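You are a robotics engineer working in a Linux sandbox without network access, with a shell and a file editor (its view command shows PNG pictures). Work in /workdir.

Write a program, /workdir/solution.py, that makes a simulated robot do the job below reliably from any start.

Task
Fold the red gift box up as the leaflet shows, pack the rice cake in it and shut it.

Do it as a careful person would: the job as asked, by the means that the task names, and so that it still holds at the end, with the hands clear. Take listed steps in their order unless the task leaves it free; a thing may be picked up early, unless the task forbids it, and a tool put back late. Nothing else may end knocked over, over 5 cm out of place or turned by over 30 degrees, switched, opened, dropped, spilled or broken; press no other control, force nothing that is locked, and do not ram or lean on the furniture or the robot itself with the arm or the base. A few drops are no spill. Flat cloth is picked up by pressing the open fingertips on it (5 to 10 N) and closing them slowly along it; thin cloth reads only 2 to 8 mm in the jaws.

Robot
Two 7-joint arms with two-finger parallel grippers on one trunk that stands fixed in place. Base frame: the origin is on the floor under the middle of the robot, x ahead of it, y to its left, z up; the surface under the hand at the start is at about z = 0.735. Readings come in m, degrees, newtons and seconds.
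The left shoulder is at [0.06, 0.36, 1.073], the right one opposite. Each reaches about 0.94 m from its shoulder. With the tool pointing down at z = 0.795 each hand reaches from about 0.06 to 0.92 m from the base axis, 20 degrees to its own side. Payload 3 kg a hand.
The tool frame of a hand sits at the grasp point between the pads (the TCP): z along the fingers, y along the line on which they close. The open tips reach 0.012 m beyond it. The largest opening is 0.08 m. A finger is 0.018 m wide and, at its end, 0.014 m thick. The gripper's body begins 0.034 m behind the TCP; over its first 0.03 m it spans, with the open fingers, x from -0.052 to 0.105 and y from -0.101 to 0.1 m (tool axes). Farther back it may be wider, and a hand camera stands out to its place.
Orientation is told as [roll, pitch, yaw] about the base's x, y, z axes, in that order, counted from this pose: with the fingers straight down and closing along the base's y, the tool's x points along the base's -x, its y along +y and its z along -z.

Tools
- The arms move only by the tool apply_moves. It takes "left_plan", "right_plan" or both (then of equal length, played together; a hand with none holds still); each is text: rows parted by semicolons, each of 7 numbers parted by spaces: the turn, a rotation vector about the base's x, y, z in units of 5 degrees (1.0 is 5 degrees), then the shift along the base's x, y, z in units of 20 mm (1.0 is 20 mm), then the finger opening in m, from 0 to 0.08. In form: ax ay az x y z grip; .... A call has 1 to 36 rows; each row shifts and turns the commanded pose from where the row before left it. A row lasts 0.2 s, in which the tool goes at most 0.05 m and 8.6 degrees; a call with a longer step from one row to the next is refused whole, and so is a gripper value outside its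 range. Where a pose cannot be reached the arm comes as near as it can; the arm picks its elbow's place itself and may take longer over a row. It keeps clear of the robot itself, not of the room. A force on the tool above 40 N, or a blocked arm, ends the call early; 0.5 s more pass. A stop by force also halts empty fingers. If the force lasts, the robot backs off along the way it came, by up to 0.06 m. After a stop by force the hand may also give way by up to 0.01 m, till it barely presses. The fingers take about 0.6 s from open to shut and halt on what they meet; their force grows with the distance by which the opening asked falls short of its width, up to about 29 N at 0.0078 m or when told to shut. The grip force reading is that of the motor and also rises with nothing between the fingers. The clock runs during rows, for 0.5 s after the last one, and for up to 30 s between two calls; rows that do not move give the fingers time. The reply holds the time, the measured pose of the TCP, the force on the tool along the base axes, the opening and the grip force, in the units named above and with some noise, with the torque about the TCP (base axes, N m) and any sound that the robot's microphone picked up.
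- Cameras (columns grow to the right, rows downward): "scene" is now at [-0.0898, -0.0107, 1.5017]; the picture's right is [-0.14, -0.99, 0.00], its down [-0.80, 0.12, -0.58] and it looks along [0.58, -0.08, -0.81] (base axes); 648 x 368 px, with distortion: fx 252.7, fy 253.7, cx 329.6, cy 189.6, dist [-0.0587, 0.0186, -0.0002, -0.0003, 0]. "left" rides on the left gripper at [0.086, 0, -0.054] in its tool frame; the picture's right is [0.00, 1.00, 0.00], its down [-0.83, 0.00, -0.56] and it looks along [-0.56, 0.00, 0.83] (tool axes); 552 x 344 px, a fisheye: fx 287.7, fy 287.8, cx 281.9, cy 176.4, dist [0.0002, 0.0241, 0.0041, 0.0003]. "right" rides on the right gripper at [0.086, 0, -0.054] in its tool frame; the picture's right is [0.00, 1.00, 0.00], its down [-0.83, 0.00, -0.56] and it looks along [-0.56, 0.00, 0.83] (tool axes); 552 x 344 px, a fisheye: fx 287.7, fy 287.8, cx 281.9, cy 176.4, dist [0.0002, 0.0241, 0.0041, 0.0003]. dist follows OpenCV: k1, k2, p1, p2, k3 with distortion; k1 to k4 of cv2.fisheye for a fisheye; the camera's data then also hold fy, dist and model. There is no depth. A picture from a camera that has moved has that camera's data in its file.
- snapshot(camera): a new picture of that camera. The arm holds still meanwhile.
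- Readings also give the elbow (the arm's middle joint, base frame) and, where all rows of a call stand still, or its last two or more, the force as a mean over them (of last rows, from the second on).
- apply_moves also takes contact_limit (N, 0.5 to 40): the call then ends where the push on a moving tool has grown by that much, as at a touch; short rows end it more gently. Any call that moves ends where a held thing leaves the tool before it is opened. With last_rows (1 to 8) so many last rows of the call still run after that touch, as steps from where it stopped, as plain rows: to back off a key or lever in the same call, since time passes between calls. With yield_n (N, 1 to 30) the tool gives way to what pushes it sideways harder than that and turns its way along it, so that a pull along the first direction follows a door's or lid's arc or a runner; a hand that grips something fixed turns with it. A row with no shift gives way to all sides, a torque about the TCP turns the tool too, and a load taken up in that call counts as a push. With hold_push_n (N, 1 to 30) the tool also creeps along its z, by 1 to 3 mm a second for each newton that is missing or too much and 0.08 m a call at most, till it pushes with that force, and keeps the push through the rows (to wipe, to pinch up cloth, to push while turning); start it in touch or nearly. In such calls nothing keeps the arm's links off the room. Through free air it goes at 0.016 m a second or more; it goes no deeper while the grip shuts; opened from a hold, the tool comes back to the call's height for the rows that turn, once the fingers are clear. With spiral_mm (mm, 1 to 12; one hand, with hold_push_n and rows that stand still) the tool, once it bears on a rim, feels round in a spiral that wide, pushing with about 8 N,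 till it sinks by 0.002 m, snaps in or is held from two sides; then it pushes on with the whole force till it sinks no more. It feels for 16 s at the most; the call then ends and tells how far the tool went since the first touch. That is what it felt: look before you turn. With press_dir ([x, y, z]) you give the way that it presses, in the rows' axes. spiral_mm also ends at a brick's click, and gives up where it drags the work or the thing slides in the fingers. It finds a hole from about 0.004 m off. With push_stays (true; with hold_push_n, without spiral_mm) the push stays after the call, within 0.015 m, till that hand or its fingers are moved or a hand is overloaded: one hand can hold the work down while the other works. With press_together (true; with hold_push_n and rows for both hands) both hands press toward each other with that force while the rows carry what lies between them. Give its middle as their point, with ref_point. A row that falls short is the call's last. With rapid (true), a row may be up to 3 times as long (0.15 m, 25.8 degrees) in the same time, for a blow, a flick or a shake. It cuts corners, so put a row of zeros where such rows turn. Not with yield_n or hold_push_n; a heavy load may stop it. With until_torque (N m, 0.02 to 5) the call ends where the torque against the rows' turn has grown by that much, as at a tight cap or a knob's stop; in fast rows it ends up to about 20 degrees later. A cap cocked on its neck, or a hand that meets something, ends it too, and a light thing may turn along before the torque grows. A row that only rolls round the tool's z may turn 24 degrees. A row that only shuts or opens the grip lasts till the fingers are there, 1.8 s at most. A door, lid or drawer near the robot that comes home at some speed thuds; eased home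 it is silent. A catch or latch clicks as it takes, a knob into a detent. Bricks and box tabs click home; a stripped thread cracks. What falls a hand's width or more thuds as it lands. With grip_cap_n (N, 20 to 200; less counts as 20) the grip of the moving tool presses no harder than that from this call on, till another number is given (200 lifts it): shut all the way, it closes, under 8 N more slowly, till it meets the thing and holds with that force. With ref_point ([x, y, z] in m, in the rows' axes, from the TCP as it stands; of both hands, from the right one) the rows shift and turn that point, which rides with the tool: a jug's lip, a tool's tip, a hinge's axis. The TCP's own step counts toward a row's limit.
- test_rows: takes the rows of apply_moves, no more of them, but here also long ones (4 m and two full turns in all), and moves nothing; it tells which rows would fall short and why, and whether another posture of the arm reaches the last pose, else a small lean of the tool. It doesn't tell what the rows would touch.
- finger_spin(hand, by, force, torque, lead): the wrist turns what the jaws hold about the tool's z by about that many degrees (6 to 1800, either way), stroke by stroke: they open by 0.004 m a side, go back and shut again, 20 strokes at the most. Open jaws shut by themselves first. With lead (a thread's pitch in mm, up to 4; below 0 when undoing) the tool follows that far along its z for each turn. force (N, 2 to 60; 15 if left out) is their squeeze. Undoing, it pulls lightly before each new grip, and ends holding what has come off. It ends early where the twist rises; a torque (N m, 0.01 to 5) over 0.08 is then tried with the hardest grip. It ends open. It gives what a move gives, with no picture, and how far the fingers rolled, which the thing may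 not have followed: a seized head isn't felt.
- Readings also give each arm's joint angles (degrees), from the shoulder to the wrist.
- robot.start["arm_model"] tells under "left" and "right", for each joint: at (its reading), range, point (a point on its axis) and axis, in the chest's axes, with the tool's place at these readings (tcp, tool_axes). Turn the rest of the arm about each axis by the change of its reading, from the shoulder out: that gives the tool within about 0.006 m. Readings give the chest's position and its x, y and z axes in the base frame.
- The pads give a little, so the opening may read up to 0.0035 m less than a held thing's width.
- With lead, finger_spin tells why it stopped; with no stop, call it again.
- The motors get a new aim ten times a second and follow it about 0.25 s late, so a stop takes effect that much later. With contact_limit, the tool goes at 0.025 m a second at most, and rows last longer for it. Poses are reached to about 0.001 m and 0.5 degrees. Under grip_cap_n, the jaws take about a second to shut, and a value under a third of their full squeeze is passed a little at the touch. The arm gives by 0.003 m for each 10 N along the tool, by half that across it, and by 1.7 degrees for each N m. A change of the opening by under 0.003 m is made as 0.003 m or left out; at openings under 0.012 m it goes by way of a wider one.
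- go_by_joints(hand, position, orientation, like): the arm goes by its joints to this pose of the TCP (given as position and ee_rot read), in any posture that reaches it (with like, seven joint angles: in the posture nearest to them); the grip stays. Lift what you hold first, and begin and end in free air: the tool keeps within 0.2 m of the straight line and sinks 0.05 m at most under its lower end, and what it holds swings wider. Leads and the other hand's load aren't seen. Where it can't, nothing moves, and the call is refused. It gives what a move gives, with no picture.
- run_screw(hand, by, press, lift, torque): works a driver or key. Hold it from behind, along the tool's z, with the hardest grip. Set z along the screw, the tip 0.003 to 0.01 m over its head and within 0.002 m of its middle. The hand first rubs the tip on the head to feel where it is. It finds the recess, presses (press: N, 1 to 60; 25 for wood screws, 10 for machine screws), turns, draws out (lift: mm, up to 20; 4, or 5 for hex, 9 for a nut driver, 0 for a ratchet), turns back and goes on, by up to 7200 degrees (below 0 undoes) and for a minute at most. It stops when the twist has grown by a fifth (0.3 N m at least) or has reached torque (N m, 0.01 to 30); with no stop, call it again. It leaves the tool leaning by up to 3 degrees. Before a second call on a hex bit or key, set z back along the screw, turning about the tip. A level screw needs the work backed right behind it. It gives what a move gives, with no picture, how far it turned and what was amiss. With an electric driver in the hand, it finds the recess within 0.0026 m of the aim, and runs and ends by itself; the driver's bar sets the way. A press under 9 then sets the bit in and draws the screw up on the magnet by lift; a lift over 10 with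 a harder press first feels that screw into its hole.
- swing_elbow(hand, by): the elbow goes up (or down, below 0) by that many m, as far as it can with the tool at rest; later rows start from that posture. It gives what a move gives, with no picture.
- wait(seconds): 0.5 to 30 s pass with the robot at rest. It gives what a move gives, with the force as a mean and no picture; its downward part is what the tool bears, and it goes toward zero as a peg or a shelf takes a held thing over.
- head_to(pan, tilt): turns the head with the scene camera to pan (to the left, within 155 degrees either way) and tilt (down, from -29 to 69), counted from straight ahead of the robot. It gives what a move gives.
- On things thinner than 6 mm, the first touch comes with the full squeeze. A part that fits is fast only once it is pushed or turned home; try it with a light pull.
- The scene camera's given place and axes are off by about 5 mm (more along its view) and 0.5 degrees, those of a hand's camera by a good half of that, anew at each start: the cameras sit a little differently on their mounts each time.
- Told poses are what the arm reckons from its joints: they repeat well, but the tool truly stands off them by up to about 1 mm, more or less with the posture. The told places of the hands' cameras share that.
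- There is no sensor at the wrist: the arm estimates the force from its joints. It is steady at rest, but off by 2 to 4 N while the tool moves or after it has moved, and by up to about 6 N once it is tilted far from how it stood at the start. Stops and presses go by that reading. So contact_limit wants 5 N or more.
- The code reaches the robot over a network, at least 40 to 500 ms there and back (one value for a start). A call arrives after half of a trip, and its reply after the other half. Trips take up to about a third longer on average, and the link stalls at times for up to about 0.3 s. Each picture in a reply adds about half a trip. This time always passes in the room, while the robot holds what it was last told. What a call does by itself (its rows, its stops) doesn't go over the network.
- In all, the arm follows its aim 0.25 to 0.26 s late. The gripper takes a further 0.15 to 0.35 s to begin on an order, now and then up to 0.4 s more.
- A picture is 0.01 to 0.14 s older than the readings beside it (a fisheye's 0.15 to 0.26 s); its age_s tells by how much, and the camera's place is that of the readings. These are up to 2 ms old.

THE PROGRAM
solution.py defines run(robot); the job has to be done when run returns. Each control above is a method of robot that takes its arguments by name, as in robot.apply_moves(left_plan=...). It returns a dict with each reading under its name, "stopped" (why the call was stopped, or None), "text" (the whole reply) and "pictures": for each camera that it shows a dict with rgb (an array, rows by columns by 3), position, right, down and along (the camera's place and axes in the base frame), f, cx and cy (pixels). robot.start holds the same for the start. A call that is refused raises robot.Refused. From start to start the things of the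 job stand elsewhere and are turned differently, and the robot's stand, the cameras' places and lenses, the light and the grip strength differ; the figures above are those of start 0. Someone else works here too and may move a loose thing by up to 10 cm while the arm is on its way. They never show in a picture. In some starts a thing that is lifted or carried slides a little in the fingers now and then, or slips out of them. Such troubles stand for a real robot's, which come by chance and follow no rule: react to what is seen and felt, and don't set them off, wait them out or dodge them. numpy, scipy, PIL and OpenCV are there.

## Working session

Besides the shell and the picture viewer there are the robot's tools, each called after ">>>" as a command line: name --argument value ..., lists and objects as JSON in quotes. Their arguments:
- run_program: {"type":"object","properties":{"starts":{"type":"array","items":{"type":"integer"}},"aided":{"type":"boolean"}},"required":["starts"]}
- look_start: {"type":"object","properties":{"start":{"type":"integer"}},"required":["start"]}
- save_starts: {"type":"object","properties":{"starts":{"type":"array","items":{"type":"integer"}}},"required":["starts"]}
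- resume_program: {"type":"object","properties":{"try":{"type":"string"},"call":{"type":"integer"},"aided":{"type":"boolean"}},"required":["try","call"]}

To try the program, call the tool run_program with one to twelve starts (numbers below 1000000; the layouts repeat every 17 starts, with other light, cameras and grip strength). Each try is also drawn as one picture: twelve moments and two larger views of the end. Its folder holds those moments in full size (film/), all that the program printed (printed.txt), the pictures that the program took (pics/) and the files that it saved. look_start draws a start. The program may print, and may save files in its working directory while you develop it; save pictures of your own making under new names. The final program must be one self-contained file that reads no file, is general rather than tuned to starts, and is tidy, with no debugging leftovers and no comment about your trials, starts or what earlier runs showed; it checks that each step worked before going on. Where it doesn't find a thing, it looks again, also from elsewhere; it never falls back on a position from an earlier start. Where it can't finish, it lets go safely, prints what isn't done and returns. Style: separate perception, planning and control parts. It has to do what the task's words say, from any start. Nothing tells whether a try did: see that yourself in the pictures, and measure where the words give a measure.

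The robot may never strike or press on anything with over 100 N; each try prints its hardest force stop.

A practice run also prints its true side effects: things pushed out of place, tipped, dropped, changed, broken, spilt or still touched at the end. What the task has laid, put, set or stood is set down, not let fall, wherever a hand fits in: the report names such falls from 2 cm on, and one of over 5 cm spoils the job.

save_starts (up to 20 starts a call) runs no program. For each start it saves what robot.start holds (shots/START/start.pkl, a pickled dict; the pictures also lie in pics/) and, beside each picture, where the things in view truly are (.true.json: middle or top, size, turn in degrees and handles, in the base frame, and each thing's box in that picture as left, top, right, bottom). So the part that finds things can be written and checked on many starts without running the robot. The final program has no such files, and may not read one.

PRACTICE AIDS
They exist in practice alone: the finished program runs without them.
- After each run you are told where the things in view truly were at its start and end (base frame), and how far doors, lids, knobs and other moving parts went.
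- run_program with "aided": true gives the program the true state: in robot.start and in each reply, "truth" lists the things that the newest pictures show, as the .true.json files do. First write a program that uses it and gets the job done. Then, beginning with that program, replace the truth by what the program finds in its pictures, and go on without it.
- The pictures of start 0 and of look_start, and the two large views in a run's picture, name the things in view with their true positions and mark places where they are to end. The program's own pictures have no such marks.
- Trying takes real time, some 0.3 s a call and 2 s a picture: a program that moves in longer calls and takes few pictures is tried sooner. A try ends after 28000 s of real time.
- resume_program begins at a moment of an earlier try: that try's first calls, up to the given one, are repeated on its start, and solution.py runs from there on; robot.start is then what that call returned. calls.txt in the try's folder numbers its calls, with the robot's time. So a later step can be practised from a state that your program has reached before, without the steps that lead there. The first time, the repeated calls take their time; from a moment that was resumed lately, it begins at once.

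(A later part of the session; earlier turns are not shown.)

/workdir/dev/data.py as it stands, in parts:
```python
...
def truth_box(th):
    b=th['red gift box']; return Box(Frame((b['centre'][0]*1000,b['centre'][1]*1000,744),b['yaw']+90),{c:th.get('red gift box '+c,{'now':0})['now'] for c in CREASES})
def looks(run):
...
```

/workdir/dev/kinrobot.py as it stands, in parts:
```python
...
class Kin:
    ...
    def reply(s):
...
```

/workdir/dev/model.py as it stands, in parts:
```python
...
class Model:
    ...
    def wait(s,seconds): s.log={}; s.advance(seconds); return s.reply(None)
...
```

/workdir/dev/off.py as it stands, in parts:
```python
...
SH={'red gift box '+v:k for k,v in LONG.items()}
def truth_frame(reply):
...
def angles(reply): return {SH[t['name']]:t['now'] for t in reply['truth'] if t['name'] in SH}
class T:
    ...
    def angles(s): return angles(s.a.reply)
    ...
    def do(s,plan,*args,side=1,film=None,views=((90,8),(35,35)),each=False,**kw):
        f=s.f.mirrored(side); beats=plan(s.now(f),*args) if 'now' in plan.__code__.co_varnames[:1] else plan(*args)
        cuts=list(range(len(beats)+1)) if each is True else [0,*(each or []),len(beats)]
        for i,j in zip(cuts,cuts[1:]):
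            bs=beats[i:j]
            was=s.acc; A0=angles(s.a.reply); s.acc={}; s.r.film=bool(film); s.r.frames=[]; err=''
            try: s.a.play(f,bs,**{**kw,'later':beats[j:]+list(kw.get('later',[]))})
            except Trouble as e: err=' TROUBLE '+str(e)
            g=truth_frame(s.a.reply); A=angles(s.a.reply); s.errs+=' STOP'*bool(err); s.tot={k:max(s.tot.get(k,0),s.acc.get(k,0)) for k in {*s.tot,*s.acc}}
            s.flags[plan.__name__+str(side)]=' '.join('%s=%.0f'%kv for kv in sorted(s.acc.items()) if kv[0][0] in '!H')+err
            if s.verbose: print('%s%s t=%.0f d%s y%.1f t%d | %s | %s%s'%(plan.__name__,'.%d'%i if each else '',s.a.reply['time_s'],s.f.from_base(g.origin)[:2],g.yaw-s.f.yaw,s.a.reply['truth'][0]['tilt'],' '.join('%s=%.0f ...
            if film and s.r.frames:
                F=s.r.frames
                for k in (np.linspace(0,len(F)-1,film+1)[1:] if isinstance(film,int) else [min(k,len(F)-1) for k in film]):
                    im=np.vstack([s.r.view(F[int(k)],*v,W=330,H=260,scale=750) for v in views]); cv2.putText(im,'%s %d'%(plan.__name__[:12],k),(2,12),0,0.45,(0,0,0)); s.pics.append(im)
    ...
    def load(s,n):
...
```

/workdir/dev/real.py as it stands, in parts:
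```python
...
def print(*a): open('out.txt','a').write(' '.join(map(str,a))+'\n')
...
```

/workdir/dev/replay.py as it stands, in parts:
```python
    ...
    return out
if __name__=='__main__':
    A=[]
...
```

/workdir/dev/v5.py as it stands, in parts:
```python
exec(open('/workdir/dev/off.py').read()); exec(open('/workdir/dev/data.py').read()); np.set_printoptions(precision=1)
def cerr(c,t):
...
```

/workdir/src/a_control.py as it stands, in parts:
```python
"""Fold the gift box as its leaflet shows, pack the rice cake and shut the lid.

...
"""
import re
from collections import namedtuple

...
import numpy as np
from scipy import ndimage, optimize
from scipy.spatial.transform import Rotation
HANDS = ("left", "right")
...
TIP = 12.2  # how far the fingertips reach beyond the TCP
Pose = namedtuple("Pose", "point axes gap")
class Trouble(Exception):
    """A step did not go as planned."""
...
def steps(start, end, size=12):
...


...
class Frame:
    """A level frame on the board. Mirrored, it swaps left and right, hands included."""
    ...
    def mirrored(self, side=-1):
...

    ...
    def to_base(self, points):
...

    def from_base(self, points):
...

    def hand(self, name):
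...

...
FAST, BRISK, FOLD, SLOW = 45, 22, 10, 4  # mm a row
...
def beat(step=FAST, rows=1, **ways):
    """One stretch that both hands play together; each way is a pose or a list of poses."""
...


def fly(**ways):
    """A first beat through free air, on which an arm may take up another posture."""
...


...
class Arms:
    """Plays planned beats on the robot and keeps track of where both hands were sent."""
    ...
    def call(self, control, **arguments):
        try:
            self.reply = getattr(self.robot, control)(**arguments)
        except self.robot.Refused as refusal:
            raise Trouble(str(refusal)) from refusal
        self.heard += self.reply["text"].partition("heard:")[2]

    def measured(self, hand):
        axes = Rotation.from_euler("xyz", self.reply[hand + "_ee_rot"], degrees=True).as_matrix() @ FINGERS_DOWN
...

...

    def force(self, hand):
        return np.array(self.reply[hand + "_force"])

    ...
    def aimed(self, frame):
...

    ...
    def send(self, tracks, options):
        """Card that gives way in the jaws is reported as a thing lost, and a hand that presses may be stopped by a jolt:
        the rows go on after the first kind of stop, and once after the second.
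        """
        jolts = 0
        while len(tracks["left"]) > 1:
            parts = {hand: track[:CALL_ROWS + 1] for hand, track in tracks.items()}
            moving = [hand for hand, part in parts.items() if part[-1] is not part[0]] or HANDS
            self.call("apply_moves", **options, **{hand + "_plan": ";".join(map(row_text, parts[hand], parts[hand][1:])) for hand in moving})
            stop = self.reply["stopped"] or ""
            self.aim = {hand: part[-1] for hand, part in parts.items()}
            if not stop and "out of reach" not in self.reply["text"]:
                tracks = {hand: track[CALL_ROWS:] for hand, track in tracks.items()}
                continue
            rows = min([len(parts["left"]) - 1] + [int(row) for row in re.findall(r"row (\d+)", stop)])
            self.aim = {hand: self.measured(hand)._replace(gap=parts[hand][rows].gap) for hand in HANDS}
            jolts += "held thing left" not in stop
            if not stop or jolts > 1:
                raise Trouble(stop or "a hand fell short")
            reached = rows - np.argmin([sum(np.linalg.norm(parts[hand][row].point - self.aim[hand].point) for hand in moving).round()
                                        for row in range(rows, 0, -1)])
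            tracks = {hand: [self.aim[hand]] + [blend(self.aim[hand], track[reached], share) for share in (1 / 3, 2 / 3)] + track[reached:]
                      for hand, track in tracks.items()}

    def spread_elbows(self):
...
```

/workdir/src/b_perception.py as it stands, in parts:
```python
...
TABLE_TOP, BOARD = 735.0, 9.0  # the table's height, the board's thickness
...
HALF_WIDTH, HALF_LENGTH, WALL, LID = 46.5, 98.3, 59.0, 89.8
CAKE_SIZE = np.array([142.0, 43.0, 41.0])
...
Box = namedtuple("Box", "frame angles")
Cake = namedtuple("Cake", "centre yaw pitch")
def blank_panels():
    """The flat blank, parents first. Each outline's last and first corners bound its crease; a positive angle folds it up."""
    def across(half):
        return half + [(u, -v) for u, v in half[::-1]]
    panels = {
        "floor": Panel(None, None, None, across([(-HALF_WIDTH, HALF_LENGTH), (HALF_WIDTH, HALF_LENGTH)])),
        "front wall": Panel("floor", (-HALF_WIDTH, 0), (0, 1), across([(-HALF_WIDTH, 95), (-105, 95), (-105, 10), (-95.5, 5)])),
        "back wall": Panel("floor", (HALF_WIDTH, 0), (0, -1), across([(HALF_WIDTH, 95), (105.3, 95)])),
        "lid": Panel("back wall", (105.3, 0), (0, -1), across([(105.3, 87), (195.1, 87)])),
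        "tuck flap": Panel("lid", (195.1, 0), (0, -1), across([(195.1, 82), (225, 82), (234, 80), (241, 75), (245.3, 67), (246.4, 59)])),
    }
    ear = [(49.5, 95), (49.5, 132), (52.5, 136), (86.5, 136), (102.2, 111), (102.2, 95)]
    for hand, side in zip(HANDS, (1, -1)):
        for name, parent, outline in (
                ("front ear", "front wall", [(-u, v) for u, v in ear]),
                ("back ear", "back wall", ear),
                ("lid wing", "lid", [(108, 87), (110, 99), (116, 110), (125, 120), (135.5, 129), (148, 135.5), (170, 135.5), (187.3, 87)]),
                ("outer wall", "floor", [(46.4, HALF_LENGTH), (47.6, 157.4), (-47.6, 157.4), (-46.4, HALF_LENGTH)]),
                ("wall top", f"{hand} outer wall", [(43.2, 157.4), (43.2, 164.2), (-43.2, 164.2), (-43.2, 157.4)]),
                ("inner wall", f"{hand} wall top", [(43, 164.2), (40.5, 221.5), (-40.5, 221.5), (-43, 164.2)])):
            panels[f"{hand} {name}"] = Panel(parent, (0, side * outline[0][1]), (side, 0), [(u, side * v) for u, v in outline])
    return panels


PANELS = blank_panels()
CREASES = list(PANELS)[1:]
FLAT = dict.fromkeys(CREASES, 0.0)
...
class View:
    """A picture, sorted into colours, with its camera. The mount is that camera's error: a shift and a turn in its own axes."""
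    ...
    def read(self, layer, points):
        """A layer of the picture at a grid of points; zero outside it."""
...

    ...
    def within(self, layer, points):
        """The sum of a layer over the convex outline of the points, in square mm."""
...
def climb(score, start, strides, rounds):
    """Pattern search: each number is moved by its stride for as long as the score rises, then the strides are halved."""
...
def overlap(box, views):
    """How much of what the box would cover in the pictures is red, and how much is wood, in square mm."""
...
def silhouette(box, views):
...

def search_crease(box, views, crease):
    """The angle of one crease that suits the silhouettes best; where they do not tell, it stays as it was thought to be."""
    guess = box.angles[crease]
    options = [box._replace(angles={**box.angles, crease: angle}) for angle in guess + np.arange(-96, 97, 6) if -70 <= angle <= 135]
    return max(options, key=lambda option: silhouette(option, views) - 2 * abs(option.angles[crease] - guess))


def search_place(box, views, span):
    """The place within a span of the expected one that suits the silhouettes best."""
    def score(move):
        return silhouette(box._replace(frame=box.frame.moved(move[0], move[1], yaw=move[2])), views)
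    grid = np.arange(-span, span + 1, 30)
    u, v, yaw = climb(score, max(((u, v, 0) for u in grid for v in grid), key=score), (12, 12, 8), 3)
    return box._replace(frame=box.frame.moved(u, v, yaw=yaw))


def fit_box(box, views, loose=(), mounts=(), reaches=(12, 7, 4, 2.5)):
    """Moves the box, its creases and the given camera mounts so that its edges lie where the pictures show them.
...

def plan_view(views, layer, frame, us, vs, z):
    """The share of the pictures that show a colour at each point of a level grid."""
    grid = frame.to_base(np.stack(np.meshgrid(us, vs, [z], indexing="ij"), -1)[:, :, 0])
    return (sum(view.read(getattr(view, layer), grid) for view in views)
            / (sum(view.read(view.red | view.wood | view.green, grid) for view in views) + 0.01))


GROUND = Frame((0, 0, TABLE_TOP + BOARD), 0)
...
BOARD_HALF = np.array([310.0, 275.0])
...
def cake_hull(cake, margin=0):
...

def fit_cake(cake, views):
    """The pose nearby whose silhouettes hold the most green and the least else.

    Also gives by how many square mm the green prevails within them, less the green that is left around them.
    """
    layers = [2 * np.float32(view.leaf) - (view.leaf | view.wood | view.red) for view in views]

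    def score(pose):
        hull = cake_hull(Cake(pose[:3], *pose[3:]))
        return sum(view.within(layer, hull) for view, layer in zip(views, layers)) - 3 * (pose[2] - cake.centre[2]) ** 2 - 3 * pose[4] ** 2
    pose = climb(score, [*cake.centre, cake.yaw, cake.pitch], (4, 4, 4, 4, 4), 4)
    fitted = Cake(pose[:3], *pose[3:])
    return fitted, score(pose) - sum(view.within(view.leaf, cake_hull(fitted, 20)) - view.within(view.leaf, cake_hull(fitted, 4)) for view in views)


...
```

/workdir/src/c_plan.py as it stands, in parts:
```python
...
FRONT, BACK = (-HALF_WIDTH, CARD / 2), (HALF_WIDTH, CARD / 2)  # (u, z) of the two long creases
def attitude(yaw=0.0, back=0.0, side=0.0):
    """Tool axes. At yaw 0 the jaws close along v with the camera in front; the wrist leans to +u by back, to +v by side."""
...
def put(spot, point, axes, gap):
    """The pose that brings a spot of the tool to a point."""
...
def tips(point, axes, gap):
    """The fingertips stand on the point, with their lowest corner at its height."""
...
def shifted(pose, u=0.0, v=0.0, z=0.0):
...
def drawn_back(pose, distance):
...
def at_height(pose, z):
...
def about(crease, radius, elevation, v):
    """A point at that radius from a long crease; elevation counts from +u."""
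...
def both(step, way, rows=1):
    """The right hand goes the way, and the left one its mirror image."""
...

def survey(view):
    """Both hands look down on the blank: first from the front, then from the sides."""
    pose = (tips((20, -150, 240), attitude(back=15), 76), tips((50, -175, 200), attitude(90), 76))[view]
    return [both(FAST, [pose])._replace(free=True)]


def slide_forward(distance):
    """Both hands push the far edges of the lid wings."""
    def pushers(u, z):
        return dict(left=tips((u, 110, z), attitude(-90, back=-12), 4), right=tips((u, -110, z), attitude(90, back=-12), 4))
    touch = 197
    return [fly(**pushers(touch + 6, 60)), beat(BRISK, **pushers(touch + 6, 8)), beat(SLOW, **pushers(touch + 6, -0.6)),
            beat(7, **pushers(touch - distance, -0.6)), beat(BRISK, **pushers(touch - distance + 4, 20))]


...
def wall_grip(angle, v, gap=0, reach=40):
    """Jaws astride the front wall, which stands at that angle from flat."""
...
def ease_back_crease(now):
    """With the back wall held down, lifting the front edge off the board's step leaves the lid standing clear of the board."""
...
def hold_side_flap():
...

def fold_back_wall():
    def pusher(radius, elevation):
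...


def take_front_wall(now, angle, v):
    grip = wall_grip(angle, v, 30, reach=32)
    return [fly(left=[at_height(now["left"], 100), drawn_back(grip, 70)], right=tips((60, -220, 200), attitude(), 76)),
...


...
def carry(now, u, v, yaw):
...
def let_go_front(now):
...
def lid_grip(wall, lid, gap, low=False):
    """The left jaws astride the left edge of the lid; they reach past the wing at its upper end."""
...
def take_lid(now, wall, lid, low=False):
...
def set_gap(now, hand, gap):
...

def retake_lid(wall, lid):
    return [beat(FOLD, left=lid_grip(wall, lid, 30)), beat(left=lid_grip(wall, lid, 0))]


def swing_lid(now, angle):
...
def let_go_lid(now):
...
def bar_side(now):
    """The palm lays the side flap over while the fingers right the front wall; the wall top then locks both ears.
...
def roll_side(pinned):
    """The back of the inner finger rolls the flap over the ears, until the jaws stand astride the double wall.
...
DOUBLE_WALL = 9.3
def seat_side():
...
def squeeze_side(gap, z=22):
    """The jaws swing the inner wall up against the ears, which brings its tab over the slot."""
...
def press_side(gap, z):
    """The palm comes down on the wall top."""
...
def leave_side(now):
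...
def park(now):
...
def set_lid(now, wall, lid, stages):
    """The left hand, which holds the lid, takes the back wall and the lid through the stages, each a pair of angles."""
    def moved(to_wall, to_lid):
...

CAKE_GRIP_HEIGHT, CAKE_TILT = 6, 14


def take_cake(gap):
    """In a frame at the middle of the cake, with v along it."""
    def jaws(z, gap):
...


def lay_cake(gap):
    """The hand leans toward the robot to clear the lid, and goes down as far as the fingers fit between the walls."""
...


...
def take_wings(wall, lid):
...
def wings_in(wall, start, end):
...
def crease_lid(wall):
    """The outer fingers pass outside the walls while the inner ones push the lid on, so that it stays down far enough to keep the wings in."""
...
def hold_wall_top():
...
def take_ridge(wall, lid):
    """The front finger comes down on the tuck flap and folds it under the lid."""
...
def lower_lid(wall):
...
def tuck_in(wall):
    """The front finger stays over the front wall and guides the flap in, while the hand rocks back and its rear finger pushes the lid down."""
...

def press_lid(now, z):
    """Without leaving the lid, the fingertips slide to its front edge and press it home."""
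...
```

```bash
cd /workdir; export OMP_NUM_THREADS=1 OPENBLAS_NUM_THREADS=1; cp src/c_plan.py dev/c_plan_old5.py; cp src/a_control.py dev/a_control_old4.py; python3 - <<'E'
def sub(path,pairs):
    s=open(path).read()
    for a,b in pairs:
        assert s.count(a)==1,(path,a,s.count(a)); s=s.replace(a,b)
    open(path,'w').write(s)
sub('src/a_control.py',[
('''        try:
            self.reply = getattr(self.robot, control)(**arguments)
''','''        try:
            self.reply = {**self.reply, **getattr(self.robot, control)(**arguments)}
'''),
('''        self.heard += self.reply["text"].partition("heard:")[2]
''','''        self.heard += self.reply["text"].partition("heard:")[2]
        return self.reply
'''),
('''    def force(self, hand):''','''    def pinches(self, hand):
        """Whether the jaws, told to shut, have card between them."""
        return self.aim[hand].gap == 0 and 1.5 < self.gap(hand) < 13

    def force(self, hand):'''),
('''            if not stop or jolts > 1:''','''            if not stop or jolts > 1 or "contact_limit" in options:'''),
])
s=open('src/b_perception.py').read()
a=s.index('def search_crease'); b=s.index('def search_place')
s=s[:a]+'''def search_crease(box, views, crease):
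    """The angle of one crease that suits the silhouettes best; where they do not tell, it stays as it was thought to be."""
    guess, area = box.angles[crease], cv2.contourArea(np.float32(PANELS[crease].outline))
    options = [box._replace(angles={**box.angles, crease: angle}) for angle in guess + np.arange(-96, 97, 6) if -70 <= angle <= 135]
    return max(options, key=lambda option: silhouette(option, views) - area * abs(option.angles[crease] - guess) / 200)


'''+s[b:]
s=s.replace('''def plan_view(views''','''def locate_box(guess, views, changed):
    """The box at or near its expected place, with the changed creases measured anew; None if the pictures do not bear it out."""
    for span in (0, 120):
        box = search_place(guess, views, span)
        for crease in changed:
            box = search_crease(box, views, crease)
        box, agreeing = fit_box(box, views, [crease for crease in CREASES if crease in changed or 8 < abs(box.angles[crease]) < 80])
        red, wood = overlap(box, views)
        if agreeing >= 30 and wood < 0.4 * red:
            return box
    return None


def plan_view(views''')
a=s.index('def fit_cake')
s=s[:a]+'''def resting_height(board, place, yaw):
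    """A cake whose middle is off the board lies on the table, or leans on the board's edge."""
    line = board.from_base(Frame((*place, 0), yaw).to_base([(along, 0, 0) for along in range(-60, 61, 10)]))
    off_board = (np.abs(line[:, :2]) > BOARD_HALF).any(1).mean()
    return TABLE_TOP + CAKE_SIZE[2] / 2 + (BOARD / max(1, 2 * off_board) if off_board < 1 else 0)


def fit_cake(cake, views):
    """The pose nearby whose silhouettes hold the most green and the least else.

    Also gives by how many square mm the green prevails within them, less the green that is left around them.
    """
    layers = [2 * np.float32(view.leaf) - (view.leaf | view.wood | view.red) for view in views]

    def score(pose):
        hull = cake_hull(Cake(pose[:3], *pose[3:]))
        return sum(view.within(layer, hull) for view, layer in zip(views, layers)) - 30 * (pose[2] - cake.centre[2]) ** 2 - 3 * pose[4] ** 2
    pose = climb(score, [*cake.centre, cake.yaw, cake.pitch], (4, 4, 4, 4, 4), 4)
    fitted = Cake(pose[:3], *pose[3:])
    return fitted, score(pose) - sum(view.within(view.leaf, cake_hull(fitted, 20)) - view.within(view.leaf, cake_hull(fitted, 4)) for view in views)


def find_cake(views, board, near, radius):
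    """Tries the cake on every patch of green that lies within a radius of a place."""
    frame, offsets = Frame((*near[:2], TABLE_TOP + (BOARD + CAKE_SIZE[2]) / 2), 0), np.arange(-radius - 70, radius + 70, 5.0)
    green = cv2.morphologyEx(np.uint8(plan_view(views, "green", frame, offsets, offsets, 0) > 0.55), cv2.MORPH_CLOSE, np.ones((3, 3)))
    patches, count = ndimage.label(green)
    fits = [(None, 2500)]
    for cells in (offsets[np.argwhere(patches == label + 1)] for label in range(count)):
        if 60 < len(cells) < 700 and np.linalg.norm(cells.mean(0)) < radius:
            place, along = near[:2] + cells.mean(0), np.linalg.eigh(np.cov(cells.T))[1][:, 1]
            yaw = np.degrees(np.arctan2(along[1], along[0]))
            fits.append(fit_cake(Cake(np.append(place, resting_height(board, place, yaw)), yaw, 0), views))
    return max(fits, key=lambda fit: fit[1])[0]


class Eyes:
    """Takes pictures with all three cameras and keeps the errors of their mounts."""

    def __init__(self, arms):
        self.arms, self.mounts = arms, {camera: np.zeros(6) for camera in ("scene", *HANDS)}

    def views(self):
        return [View(self.arms.call("snapshot", camera=camera)["pictures"][camera], mount) for camera, mount in self.mounts.items()]

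    def calibrate(self, blank, views):
        """Fits the flat blank and the mounts together; None if the pictures do not agree on one place."""
        blank, agreeing = fit_box(blank, views, mounts=list(self.mounts.values()), reaches=(12, 8, 5, 3, 2.5, 2.5))
        if agreeing >= 600 and all(wood <= 0.15 * red for red, wood in (overlap(blank, [view]) for view in views)):
            return blank._replace(angles=FLAT)
        for mount in self.mounts.values():
            mount[:] = 0
        return None
'''
open('src/b_perception.py','w').write(s)

s=open('src/c_plan.py').read()
def fn(name,new):
    global s
    a=s.index('def '+name+'('); b=s.index('\n\n\n',a); s=s[:a]+new.strip('\n')+s[b:]
fn('slide_forward','''
def slide_forward(distance):
    """The hands push the far edges of the left lid wing and of the right side flap."""
    def pushers(pushed, z):
        return dict(left=tips((200 - pushed, 110, z), attitude(-90, back=-12), 4), right=tips((57 - pushed, -185, z), attitude(90, back=-12), 4))
    return [fly(**pushers(-8, 60)), beat(BRISK, **pushers(-8, 8)), beat(SLOW, **pushers(-8, -0.6)), beat(7, **pushers(distance, -0.6)),
            beat(BRISK, **pushers(distance - 4, 20)), both(FAST, [tips((-10, -150, 130), attitude(90), 4)])]
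''')
fn('fold_back_wall','''
def fold_back_wall(now, wall):
    """The fingers get under the far edge of the lid and bring it over."""
    def pusher(radius, elevation):
        return put((9, 0, TIP), about(BACK, radius, elevation, 10), attitude(back=18), 76)
    under, above = max(wall - 3, 5), pusher(208, wall + 11)
    arc = [pusher(196, under)] + [pusher(182, a) for a in steps(under + 11, 140)]
    return [fly(right=[shifted(now["right"], z=35), shifted(above, u=-90, v=-60, z=40), shifted(above, z=25)]),
            beat(BRISK, right=pusher(208, under)),
            beat(FOLD, right=arc[:2]), beat(30, right=arc[2:]), beat(rows=2),
            beat(right=arc[::-1][:6] + [pusher(228, 72)])]
''')
s=s.replace('def take_front_wall(now, angle, v):\n    grip = wall_grip(angle, v, 30, reach=32)','def take_front_wall(now, angle):\n    grip = wall_grip(angle, 70, 30, reach=32)')
fn('take_cake','''
def cake_frame(cake):
    """At the middle of the cake with v along it, whichever way round suits the left wrist."""
    return Frame(cake.centre, (cake.yaw + 165) % 180 - 75)


def cake_jaws(z, gap):
    return Pose(np.array([0.0, 0.0, z]), attitude(-90), gap)


def over_cake(now, z):
    return [fly(left=[at_height(now["left"], max(now["left"].point[2], z)), cake_jaws(z, 72)])]


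def astride_cake():
    return [beat(SLOW + 1, left=cake_jaws(CAKE_GRIP_HEIGHT, 72))]


def lift_cake():
    return [beat(left=cake_jaws(CAKE_GRIP_HEIGHT, CAKE_GAP)), beat(rows=3), beat(FOLD, left=cake_jaws(26, CAKE_GAP))]


def set_cake_down(now):
    return [beat(30, left=[at_height(now["left"], 70), cake_jaws(70, CAKE_GAP)]), beat(FOLD, left=cake_jaws(CAKE_GRIP_HEIGHT + 2, CAKE_GAP)),
            beat(left=cake_jaws(CAKE_GRIP_HEIGHT + 2, 60)), beat(BRISK, left=cake_jaws(110, 60))]
''')
s=s.replace('CAKE_GRIP_HEIGHT, CAKE_TILT = 6, 14','CAKE_GAP, CAKE_GRIP_HEIGHT = 34.2, 6  # the gap asked gives a grip that holds the cake without denting it')
fn('lay_cake','''
CAKE_LOW = Pose(np.array([7, 0, 45.0]), attitude(-90, back=-14), CAKE_GAP)


def bring_cake(now):
    """The hand leans toward the robot to clear the lid."""
    return [beat(BRISK, left=at_height(now["left"], 130)), beat(30, left=shifted(CAKE_LOW, u=-10, z=85))]


def lay_cake():
    """The hand goes down as far as the fingers fit between the walls."""
    opened = CAKE_LOW._replace(gap=48)
    return [beat(BRISK, left=shifted(CAKE_LOW, z=40)), beat(FOLD, left=CAKE_LOW), beat(left=opened), beat(BRISK, left=shifted(opened, u=-10, z=90))]
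''')
s=s.replace('''def survey(view):''','''HAND_ROOM = np.array([(25, 355), (47, 225), (82, 170)])  # corners (u, v) of the room that the left hand needs beside the box


def cake_clearance(workplace, cake):
    """How far the cake lies from the left hand's room, and from where the hand that takes it would meet the box."""
    hull, middle = workplace.from_base(cake_hull(cake))[:, None, :2], workplace.from_base(cake.centre)[:2]
    return min((hull - HAND_ROOM).max(2).min(), np.linalg.norm(np.maximum(np.abs(middle - (57, 0)) - (108, 100), 0)) - 115)


def choose_workplace(board, cake=None):
    """The place that the arms reach best of those where the box stands on the board, away from the leaflet and from the cake."""
    def fits(place):
        floor = board.from_base(place.to_base([(u, v, 0) for u, v in PANELS["floor"].outline]))
        return ((np.abs(floor[:, :2]) < BOARD_HALF - 15).all() and board.from_base(place.origin)[0] <= -115
                and (cake is None or cake_clearance(place, cake) >= 10))

    def strain(place):
        x, y, _ = place.origin
        return np.hypot(2.5 * (x - 455), y + 160 - 1.5 * max(x - 470, 0))
    places = [GROUND.moved(x, y, yaw=-2) for x in range(410, 541, 5) for y in range(-260, -39, 5) if x <= 490 or y >= -90]
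    return min(filter(fits, places), key=strain, default=None)


def choose_cake_place(board, workplace):
    """On the table along the left edge of the board, no farther off than it takes."""
    cakes = [Cake(board.to_base((u, BOARD_HALF[1] + 65, CAKE_SIZE[2] / 2 - BOARD)), board.yaw, 0) for u in range(-60, 151, 10)]
    return max(cakes, key=lambda cake: min(cake_clearance(workplace, cake), 25))


def draw_back(now, hands):
    return [beat(BRISK, **{hand: shifted(drawn_back(now[hand], 30), z=30) for hand in hands})]


def survey(view):''')
open('src/c_plan.py','w').write(s)
E
cat > src/d_job.py <<'E'


# ---------------------------------------------------------------------------------------------
# The job, step by step
# ---------------------------------------------------------------------------------------------

PLAIN, MIRRORED = 1, -1  # mirrored, a plan for the right hand and the right side is played by the left hand on the left side
SIDE = {PLAIN: "right", MIRRORED: "left"}
TRIES = 3


class GiveUp(Exception):
    """A step did not work however often it was tried."""


class Job:
    def __init__(self, robot):
        self.arms = Arms(robot)
        self.eyes = Eyes(self.arms)
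        self.box = self.board = self.cake = None
        self.moved_last = ()

    # Means that all steps share

    def now(self, side):
        return self.arms.aimed(self.box.frame.mirrored(side))

    def angle(self, crease):
        return self.box.angles[crease]

    def wall_and_lid(self):
        return self.angle("back wall"), self.angle("back wall") + self.angle("lid")

    def expect(self, angles, shift=0):
        self.box = Box(self.box.frame.moved(shift), {**self.box.angles, **angles})

    def play(self, side, beats, later=(), **options):
        """After a stop, a hand that pinches card goes back to where it began."""
        frame, before = self.box.frame.mirrored(side), self.now(side)
        hands = {hand for each in beats for hand in each.ways}
        pinching = {hand: before[hand] for hand in hands if self.arms.pinches(frame.hand(hand))}
        self.moved_last = [frame.hand(hand) for hand in hands]
        try:
            self.arms.play(frame, beats, later, **options)
        except Trouble:
            if pinching and all(self.arms.pinches(frame.hand(hand)) for hand in pinching):
                self.arms.play(frame, [beat(FOLD, **pinching)])
            raise

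    def back_off(self):
        free = [hand for hand in self.moved_last if not self.arms.pinches(hand)]
        if free:
            self.arms.play(GROUND, draw_back(self.arms.aimed(GROUND), free))

    def look(self, changed=()):
        """Measures the box anew; if it is not to be made out, again from farther off."""
        for _ in range(TRIES):
            box = locate_box(self.box, self.eyes.views(), changed)
            if box:
                self.box = box
                return
            self.back_off()
        raise GiveUp("the box is not to be seen")

    def attempt(self, what, step, *arguments):
        """Repeats a step until it tells that it has worked."""
        for _ in range(TRIES):
            try:
                if step(*arguments):
                    return
                print(f"Trying to {what}: it has not worked yet.")
            except Trouble as trouble:
                print(f"Trying to {what}: {trouble}.")
                self.back_off()
                if self.board:
                    self.look([crease for crease in ("front wall", "back wall", "lid") if 8 < abs(self.angle(crease)) < 80])
        raise GiveUp(f"could not {what}")

    def folded(self, crease, expected, least):
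        """Looks whether a crease has been folded far enough."""
        self.expect({crease: expected})
        self.look([crease])
        return (self.angle(crease) - least) * (expected - least) >= 0

    def hold(self, side, hand, plan):
        """Unless the hand pinches card already, it takes hold by the plan."""
        def take():
            self.play(side, plan(self.now(side)))
            if not self.arms.pinches(holder):
                raise Trouble("the jaws are empty")
            return True
        holder = self.box.frame.mirrored(side).hand(hand)
        if not self.arms.pinches(holder):
            self.attempt("take hold of the box", take)

    def hold_front_wall(self, side=PLAIN):
        self.hold(side, "left", lambda now: take_front_wall(now, self.angle("front wall")))

    def hold_lid(self, low):
        self.hold(MIRRORED, "left", lambda now: take_lid(now, *self.wall_and_lid(), low))

    def regrip_lid(self, low, changed):
        """Lets the box settle on the board before it is measured."""
        self.play(MIRRORED, set_gap(self.now(MIRRORED), "left", 30))
        self.look(changed)
        self.play(MIRRORED, retake_lid(*self.wall_and_lid(), low))

    # Finding things and making room

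    def survey(self):
        blank = find_blank(self.eyes.views())
        if not blank:
            pan, tilt = self.arms.reply["head pan, tilt"]
            self.arms.call("head_to", pan=-20 * np.sign(pan), tilt=tilt)
            self.arms.play(GROUND.moved(420, -120), survey(0))
            return False
        self.box, views = blank, []
        for view in (0, 1):
            self.play(PLAIN, survey(view))
            views += self.eyes.views()
        blank = self.eyes.calibrate(find_blank(views) or blank, views)
        if blank:
            self.box, self.board = blank, find_board(views, blank.frame)
            self.cake = find_cake(views, self.board, self.board.origin, 560)
        return bool(blank)

    def search_cake(self):
        """The left hand looks down where the cake was last seen, then round about."""
        middle = self.cake.centre if self.cake else self.board.to_base((-60, BOARD_HALF[1], 20))
        for u, v in ((0, 0), (-120, 60), (-60, -150), (-140, -330)):
            frame = cake_frame(self.cake or Cake(middle, 90, 0))
            frame = Frame(middle + (u, v, 0), frame.yaw if u == v == 0 else 0)
            self.arms.play(frame, over_cake(self.arms.aimed(frame), 190))
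            cake = find_cake(self.eyes.views(), self.board, frame.origin, 260)
            if cake:
                self.cake = cake
                return
        raise GiveUp("the rice cake is not to be seen")

    def make_room(self):
        self.arms.spread_elbows()
        self.attempt("find the flat box", self.survey)
        if not self.cake:
            self.search_cake()
        if not choose_workplace(self.board, self.cake):
            self.attempt("move the rice cake aside", self.move_cake_aside)

    def move_cake_aside(self):
        place = choose_cake_place(self.board, self.workplace())
        self.play(PLAIN, park(self.now(PLAIN)))
        self.attempt("pick the rice cake up", self.pick_cake)
        self.set_cake_down(place)
        self.search_cake()
        return np.linalg.norm(self.cake.centre - place.centre) < 40

    def workplace(self):
        return choose_workplace(self.board, self.cake) or choose_workplace(self.board) or self.board.moved(-160)

    # Leaflet step 2: front and back wall

    def fold_long_walls(self):
        side = MIRRORED if self.box.frame.yaw > 20 else PLAIN
        self.attempt("slide the blank over the board's edge", self.slide_to_edge)
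        self.attempt("fold the front wall", self.fold_front_wall, side)
        self.attempt("fold the back wall", self.fold_back_wall, side)
        self.attempt("bring the box to the workplace", self.carry_box, side)
        if side == MIRRORED:
            self.play(side, let_go_front(self.now(side)))
            self.look()

    def overhang(self):
        return -BOARD_HALF[0] - self.board.from_base(self.box.frame.to_base((-HALF_WIDTH - WALL, 0, 0)))[0]

    def slide_to_edge(self):
        distance = 24 - self.overhang()
        if distance > 0:
            self.play(PLAIN, slide_forward(distance))
            self.expect({}, -distance)
            self.look()
        return self.overhang() > 12

    def fold_front_wall(self, side):
        self.play(side, ease_back_crease(self.now(side)) + fold_front_wall())
        self.expect({"back wall": 11}, 6)
        return self.folded("front wall", 62, 48)

    def fold_back_wall(self, side):
        self.play(side, hold_side_flap())
        self.play(side, fold_back_wall(self.now(side), self.angle("back wall")))
        self.expect({}, -6)
        return self.folded("back wall", 61, 46)

    def carry_box(self, side):
        self.hold_front_wall(side)
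        frame, target = self.box.frame.mirrored(side), self.workplace()
        self.play(side, carry(self.now(side), *frame.from_base(target.origin)[:2], side * (target.yaw - frame.yaw)))
        self.box = self.box._replace(frame=target)
        self.look()
        return np.linalg.norm(self.box.frame.origin - target.origin) < 15 and abs(self.box.frame.yaw - target.yaw) < 6

    # Leaflet steps 3 and 4: ears and outer walls

    def fold_ears_and_flaps(self):
        for end in ("back", "front"):
            self.attempt(f"fold the right {end} ear", self.fold_ear, PLAIN, end)
        self.attempt("raise the right side", self.raise_side, PLAIN)
        self.expect({"back wall": self.angle("back wall") + 3})
        self.hold_lid(False)
        self.play(PLAIN, let_go_front(self.now(PLAIN)))
        self.look()
        for end in ("front", "back"):
            self.attempt(f"fold the left {end} ear", self.fold_ear, MIRRORED, end)
        self.regrip_lid(False, ["back wall"])
        self.attempt("raise the left side", self.raise_side, MIRRORED)

    def hold_for_side(self, side):
        if side == PLAIN:
            self.hold_front_wall()
        else:
            self.hold_lid(False)

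    def fold_ear(self, side, end):
        self.hold_for_side(side)
        self.play(side, fold_ear(1 if end == "back" else -1, self.angle(f"{end} wall") + 1))
        return self.folded(f"{SIDE[side]} {end} ear", 70, 48)

    def raise_side(self, side):
        self.hold_for_side(side)
        self.play(side, raise_side(self.now(side), *{PLAIN: (224, 4), MIRRORED: (98, 6.5)}[side]))
        return self.folded(f"{SIDE[side]} outer wall", 45, 32)

    # Leaflet step 5: inner walls

    def fold_double_walls(self):
        self.attempt("set the front and back wall upright", self.bar_left_side)
        self.attempt("fold the right double wall", self.fold_double_wall, PLAIN)
        self.hold_lid(True)
        self.lift_bar()
        self.attempt("fold the left double wall", self.fold_double_wall, MIRRORED)

    def bar_left_side(self):
        """The left palm holds the left flap over the ears, and with them both long walls, while the right side is folded."""
        self.hold_lid(False)
        if self.angle("left wall top") > 70:
            self.lift_bar()
        self.attempt("right the back wall", self.right_back_wall)
        self.play(MIRRORED, bar_side(self.now(MIRRORED)))
        self.play(MIRRORED, let_go_lid(self.now(MIRRORED)))
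        self.play(PLAIN, park(self.now(PLAIN)))
        self.expect({"front wall": 84, "back wall": 85, "lid": 0, "right outer wall": 18, "left outer wall": 90, "left wall top": 90,
                     "left front ear": 90, "left back ear": 90}, 15)
        self.look(["back wall", "front wall", "right outer wall"])
        return min(self.angle("front wall"), self.angle("back wall")) > 72

    def right_back_wall(self):
        self.hold_lid(False)
        self.play(MIRRORED, swing_lid(self.now(MIRRORED), 85 - self.angle("back wall")))
        self.expect({"lid": 4}, -5)
        return self.folded("back wall", 80, 66)

    def lift_bar(self):
        self.play(MIRRORED, lift_bar(self.now(MIRRORED)))
        self.expect({"left outer wall": 47, "left wall top": 54, "left front ear": 83})
        self.regrip_lid(True, ["left outer wall"])

    def fold_double_wall(self, side):
        outer, top, inner = (f"{SIDE[side]} {part}" for part in ("outer wall", "wall top", "inner wall"))
        if side == MIRRORED:
            self.hold_lid(True)
        self.play(side, roll_side(self.angle(outer) < 36))
        latched = self.latch(side)
        if latched:
            self.expect({outer: 90, top: 82, inner: 98, f"{SIDE[side]} front ear": 90, f"{SIDE[side]} back ear": 90, "front wall": 88, "back wall": 88})
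            if side == MIRRORED:
                self.play(side, let_go_lid(self.now(side)))
        self.play(side, leave_side(self.now(side)))
        self.look([] if latched else [outer, top, inner])
        return latched

    def latch(self, side):
        """The tab lies over its slot when the double wall is squeezed just flat, but a hard squeeze keeps it from going down."""
        hand, asked, self.arms.heard = SIDE[side], 7.0, ""
        self.play(side, seat_side())
        for _ in range(7):
            self.play(side, squeeze_side(asked, 21))
            gap, grip = self.arms.gap(hand), self.arms.grip(hand)
            if gap < DOUBLE_WALL - 1.5:
                return False
            for stroke in (press_side(asked, 10.5), squeeze_side(asked, 13)):
                if "click" not in self.arms.heard:
                    self.play(side, stroke)
            if "click" in self.arms.heard:
                self.play(side, squeeze_side(0, 20))
                return True
            stiffness = np.clip(grip / max(gap - asked, 0.5), 2, 8)
            asked = max(DOUBLE_WALL - (10 if gap < DOUBLE_WALL + 0.5 else max(12, grip + 3)) / stiffness, 0)
        return False

    # The rice cake

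    def open_lid(self):
        self.attempt("fold the left lid wing", self.fold_wing, MIRRORED)
        self.attempt("bend the lid back", self.push_lid_back)
        self.play(PLAIN, leave_side(self.now(PLAIN)))
        self.look()

    def push_lid_back(self):
        self.hold(PLAIN, "right", clamp_side)
        self.play(MIRRORED, push_lid_back(self.now(MIRRORED), self.angle("back wall")))
        return self.folded("lid", -53, -38)

    def holds_cake(self):
        return self.arms.aim["left"].gap == CAKE_GAP and self.arms.gap("left") > CAKE_GAP + 0.7 and self.arms.grip("left") > 2.5

    def cake_stays(self):
        """Looks whether the cake still lies where the hand is going."""
        before, self.cake = self.cake, find_cake(self.eyes.views(), self.board, self.cake.centre, 200) or self.cake
        return np.linalg.norm(self.cake.centre - before.centre) < 12

    def pick_cake(self):
        self.moved_last = ["left"]
        self.search_cake()
        for _ in range(TRIES):
            frame = cake_frame(self.cake)
            self.arms.play(frame, over_cake(self.arms.aimed(frame), 70))
            if self.cake_stays():
                break
        frame = cake_frame(self.cake)
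        self.arms.play(frame, over_cake(self.arms.aimed(frame), 50)[:1])
        self.arms.play(frame, astride_cake(), contact_limit=6)
        if not self.cake_stays():
            raise Trouble("the rice cake has moved")
        self.arms.play(frame, lift_cake())
        if not self.holds_cake():
            self.set_cake_down(self.cake)
        return self.holds_cake()

    def set_cake_down(self, place):
        frame = cake_frame(place)
        self.arms.play(frame, set_cake_down(self.arms.aimed(frame)))
        self.cake = place

    def pack_cake(self):
        self.attempt("pack the rice cake", self.lay_cake)
        self.play(MIRRORED, park(self.now(MIRRORED)))

    def lay_cake(self):
        if not self.holds_cake():
            self.attempt("pick the rice cake up", self.pick_cake)
        self.play(PLAIN, bring_cake(self.now(PLAIN)), lay_cake())
        if self.holds_cake():
            self.play(PLAIN, lay_cake())
        self.look()
        return cake_is_inside(self.box, self.eyes.views())

    # Leaflet steps 6 and 7: wings, tuck flap and lid

    def fold_lid_flaps(self):
        self.attempt("right the lid", self.right_lid)
        self.attempt("fold the tuck flap", self.fold_tuck)
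        self.hold(PLAIN, "left", take_side_wall)
        self.play(MIRRORED, let_go_lid(self.now(MIRRORED)))
        self.look(["lid"])
        self.attempt("fold the right lid wing", self.fold_wing, PLAIN)
        self.play(PLAIN, park(self.now(PLAIN)))
        self.play(MIRRORED, leave_side(self.now(MIRRORED)))
        self.look(["lid"])

    def right_lid(self):
        self.hold_lid(True)
        self.play(MIRRORED, set_lid(self.now(MIRRORED), *self.wall_and_lid(), [(88, 103), (88, 85)]))
        return self.folded("lid", -2, -15)

    def fold_tuck(self):
        self.hold_lid(True)
        self.play(PLAIN, fold_tuck(*self.wall_and_lid()))
        return self.folded("tuck flap", 66, 48)

    def fold_wing(self, side):
        if side == PLAIN:
            self.hold(PLAIN, "left", take_side_wall)
        else:
            self.hold(PLAIN, "right", clamp_side)
        wall, lid = self.wall_and_lid()
        self.play(side, fold_wing(self.now(side), wall, lid + 3))
        return self.folded(f"{SIDE[side]} lid wing", 74, 52)

    def shut_lid(self):
        self.attempt("shut the lid", self.tuck_lid_in)

    def guide_wings(self):
        wall, lid = self.wall_and_lid()
        self.play(PLAIN, take_wings(wall, lid) + wings_in(wall, lid, 147) + crease_lid(wall))
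        self.expect({"left lid wing": 87, "right lid wing": 87, "tuck flap": 63}, -4)
        return self.folded("lid", 35, 24)

    def tuck_lid_in(self):
        if self.angle("lid") < 24:
            self.attempt("guide the wings into the box", self.guide_wings)
        wall, lid = self.wall_and_lid()
        self.play(MIRRORED, hold_wall_top())
        self.play(MIRRORED, take_ridge(wall, lid) + lower_lid(wall) + tuck_in(wall) + press_lid(59))
        for side in (PLAIN, MIRRORED):
            self.play(side, park(self.now(side)))
        self.expect({"tuck flap": 88}, 5)
        return self.folded("lid", 90, 82)

    def let_go(self):
        if self.holds_cake():
            self.set_cake_down(self.cake)
        now = self.arms.aimed(GROUND)
        self.arms.play(GROUND, [beat(**{hand: now[hand]._replace(gap=max(now[hand].gap, 24)) for hand in HANDS})])
        for _ in range(2):
            self.arms.play(GROUND, draw_back(self.arms.aimed(GROUND), HANDS))


def run(robot):
    job = Job(robot)
    stages = [("finding the things", job.make_room), ("front and back wall", job.fold_long_walls), ("ears and outer walls", job.fold_ears_and_flaps),
              ("inner walls", job.fold_double_walls), ("opening the lid", job.open_lid), ("packing the rice cake", job.pack_cake),
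              ("lid wings and tuck flap", job.fold_lid_flaps), ("shutting the lid", job.shut_lid)]
    for index, (_, stage) in enumerate(stages):
        try:
            stage()
        except (GiveUp, Trouble) as reason:
            print(f"Stopped: {reason}. Not done: {', '.join(name for name, _ in stages[index:])}.")
            with contextlib.suppress(Trouble):
                job.let_go()
            return
    print("The box is folded, packed and shut.")
E
python3 - <<'E'
s=open('/workdir/src/a_control.py').read().replace('import re\n','import contextlib\nimport re\n').replace('ndimage, optimize','ndimage'); open('/workdir/src/a_control.py','w').write(s)
s=open('/workdir/src/c_plan.py').read()
s=s.replace('''def retake_lid(wall, lid):
    return [beat(FOLD, left=lid_grip(wall, lid, 30)), beat(left=lid_grip(wall, lid, 0))]''','''def retake_lid(wall, lid, low):
    return [beat(FOLD, left=lid_grip(wall, lid, 30, low)), beat(left=lid_grip(wall, lid, 0, low))]''').replace('def press_lid(now, z)','def press_lid(z)')
open('/workdir/src/c_plan.py','w').write(s)
s=open('/workdir/src/b_perception.py').read()
s=s.replace('''class Eyes:''','''def cake_is_inside(box, views):
    """Whether green shows in the box's mouth, and none on the rim or beside the box."""
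    def green(half_u, half_v, z):
        corners = box.frame.to_base([(u, v, height) for u in (-half_u, half_u) for v in (-half_v, half_v) for height in (z, WALL)])
        return sum(view.within(view.leaf, corners) for view in views)
    inside = green(HALF_WIDTH + 6, HALF_LENGTH + 6, WALL)
    return inside > 1200 and green(HALF_WIDTH + 40, HALF_LENGTH + 40, WALL) < 1.15 * inside


class Eyes:''')
open('/workdir/src/b_perception.py','w').write(s)
E
cat > dev/job.py <<'E'
"""offline: whole job on my physics model with truth-stubbed eyes.  job.py [-v] start ..."""
exec(open('/workdir/dev/off.py').read())
NOISE=float(os.environ.get('NOISE',0)); VERB='-v' in sys.argv
def tbox():
    r=M.reply(None); A={t['name'][13:]:t['now'] for t in r['truth'] if 'now' in t}; return Box(truth_frame(r),A)
def noisy(b,loose):
    return Box(b.frame.moved(*M.rng.normal(0,NOISE,2),yaw=M.rng.normal(0,NOISE*.35)),{c:a+M.rng.normal(0,NOISE*(1 if c in('back wall','lid') else 2))*(c in loose or 8<abs(a)<80) for c,a in b.angles.items()})
Eyes.views=lambda s:[M.wait(0.1)]
Eyes.calibrate=lambda s,b,v:b
def find_blank(v): return tbox()
def locate_box(g,v,changed):
    b=tbox(); e=g.frame.from_base(b.frame.origin)[:2]
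    if VERB: print('      look: off',e,'%.0f'%(b.frame.yaw-g.frame.yaw),' '.join('%s=%.0f(%.0f)'%(SH['red gift box '+c],b.angles[c],g.angles[c]) for c in CREASES if abs(b.angles[c]-g.angles[c])>4))
    return noisy(b,changed)
def find_board(v,f): return f.moved(185)
def find_cake(v,*a):
    c=[t for t in M.reply(None)['truth'] if t['name']=='rice cake'][0]; return Cake(np.array(c['centre'])*1000+M.rng.normal(0,NOISE,3),c['yaw'],0)
def cake_is_inside(b,v): p=b.frame.from_base(find_cake(v).centre); return abs(p[0])<30 and abs(p[1])<30 and p[2]<30
NAMES=[]
import inspect
src=open('/workdir/src/c_plan.py').read()
def named(n,f):
    def w(*a,**k):
        r=f(*a,**k)
        if isinstance(r,list) and r and isinstance(r[0],Beat): NAMES.append(n)
        return r
    return w
for n in re.findall(r'^def (\w+)',src,re.M): globals()[n]=named(n,globals()[n])
play0=Arms.play
def play(s,f,beats,later=(),**k):
    name='+'.join(NAMES)+('~' if f.side<0 else ''); NAMES.clear(); ACC.clear(); b0=tbox(); err=''
    try: play0(s,f,beats,later,**k)
    except Trouble as e: err=' TROUBLE '+str(e); raise
    finally:
        b=tbox(); fl=' '.join('%s=%.0f'%kv for kv in sorted(ACC.items()) if kv[0][0]=='!' or re.search('cake/|leaf|table',kv[0]) and kv[1]>0.5 and 'cake' not in name or 'core' in kv[0] and 'cake' not in name)
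        if fl or err: FLAGS.append(name+':'+fl+err)
        if VERB: print('%s t=%.0f d%s y%.1f | %s | %s%s'%(name,s.reply['time_s'],b0.frame.from_base(b.frame.origin)[:2],b.frame.yaw-b0.frame.yaw,' '.join('%s=%.0f'%(SH['red gift box '+c],a) for c,a in b.angles.items() if abs(a-b0.angles[c])>1.5),' '.join('%s=%.0f'%kv for kv in sorted(ACC.items()) if kv[0][0] in '!H' or kv[1]>6 and re.search('[LR](tip|sha|bod|bla|cam|sta|l7)|cake',kv[0])),err))
Arms.play=play
def make(start,**kw):
    global M,ACC,FLAGS
    M=Model(start,**kw); ACC={}; FLAGS=[]
    def wrap(am):
        def w(**k):
            r=am(**k)
            for k,v in M.log.items(): ACC[k]=(min if k[0]=='!' and 'reach' not in k else max)(ACC.get(k,v),v)
            return r
        return w
    M.apply_moves=wrap(M.apply_moves); M.go_by_joints=wrap(M.go_by_joints); M.swing_elbow=wrap(M.swing_elbow); return M
if __name__=='__main__':
  for s in [a for a in sys.argv[1:] if a[0]!='-']:
    run(make(int(s),seed=int(s)+int(os.environ.get('SEED',0)))); b=tbox()
    print('==',s,'t=%.0f'%M.d.time,b.frame.origin[:2],' '.join('%s=%.0f'%(SH['red gift box '+c],a) for c,a in b.angles.items() if c in('lid','tuck flap','back wall','front wall')),FLAGS,flush=True)
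E
cat > /tmp/a.py <<'E'
exec(open('/workdir/dev/off.py').read()); exec(open('/workdir/dev/data.py').read())
for s in range(17):
    th={}
    for c in ('scene','left','right'):
        for t in json.load(open('shots/%d/pics/000_%s.true.json'%(s,c)))['things']: th[t['name']]=t
    f=truth_box(th).frame; ck=th['rice cake']; c=Cake(np.array(ck['centre'])*1000,ck['yaw'],0); b=f.moved(185); t0=time.time(); w=choose_workplace(b,c); t=time.time()-t0
    w2=w or choose_workplace(b); p=choose_cake_place(b,w2)
    print(s,f.origin[:2],w and w.origin[:2],f.from_base(w2.origin)[:2],'%.0f'%cake_clearance(w2,c),'aside',f.from_base(p.centre),'%.0f'%cake_clearance(w2,p),'%.2f'%t)
E
python3 /tmp/a.py; time python3 dev/job.py -v 8
```

```text
0 [ 386. -192.] None [70. 31.] -72 aside [215. 340.  12.] 32 0.06
1 [425. -85.] [ 455. -160.] [ 31. -74.] 13 aside [125. 340.  12.] 38 0.08
2 [370. -21.] [ 440. -160.] [  70. -139.] 15 aside [125. 340.  12.] 102 0.04
3 [ 409. -230.] [ 435. -195.] [27. 34.] 13 aside [175. 340.  12.] 29 0.07
4 [ 376. -140.] [ 450. -240.] [  67. -105.] 11 aside [125. 340.  12.] 65 0.05
5 [ 464. -135.] [ 455. -160.] [-10. -25.] 42 aside [145. 340.  12.] 32 0.09
6 [ 434. -140.] [ 445. -200.] [ 12. -60.] 11 aside [135. 340.  12.] 27 0.08
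7 [ 617. -108.] None [ -3. 103.] -79 aside [335. 340.  12.] -8 0.03
8 [ 432. -186.] [ 455. -195.] [23. -8.] 12 aside [145. 340.  11.] 31 0.08
9 [ 431. -131.] [ 450. -160.] [ 20. -29.] 15 aside [155. 340.  12.] 33 0.08
10 [ 385. -126.] None [ 69. -35.] -51 aside [215. 340.  12.] 30 0.06
11 [ 421. -139.] [ 455. -160.] [ 34. -22.] 41 aside [175. 340.  12.] 26 0.08
12 [ 437. -170.] [ 455. -205.] [ 17. -36.] 10 aside [165. 340.  12.] 26 0.08
13 [ 420. -109.] [ 455. -180.] [ 34. -72.] 10 aside [125. 340.  12.] 36 0.08
14 [383. -75.] [ 430. -160.] [ 46. -86.] 10 aside [125. 340.  12.] 50 0.06
15 [ 364. -133.] [ 435. -220.] [ 68. -89.] 12 aside [125. 340.  12.] 51 0.05
16 [476. -72.] [ 455. -160.] [-26. -87.] 69 aside [125. 340.  11.] 56 0.08
survey t=11 d[0. 0.] y0.0 |  | HSr=1
survey t=14 d[0. 0.] y0.0 |  | 
slide_forward t=20 d[-41.  -0.] y-1.0 |  | Ltip-/board=7 Rtip+/board=7
      look: off [ 2. -0.] -1 
ease_back_crease+fold_front_wall t=35 d[6. 1.] y-1.7 | F=65 B=20 | B/Rtip+=11 F/Ltip-=10 Rtip+/floor=13 Rtip-/rbe=9 Rtip-/ro=14
      look: off [-0.  1.] -2 B=20(11)
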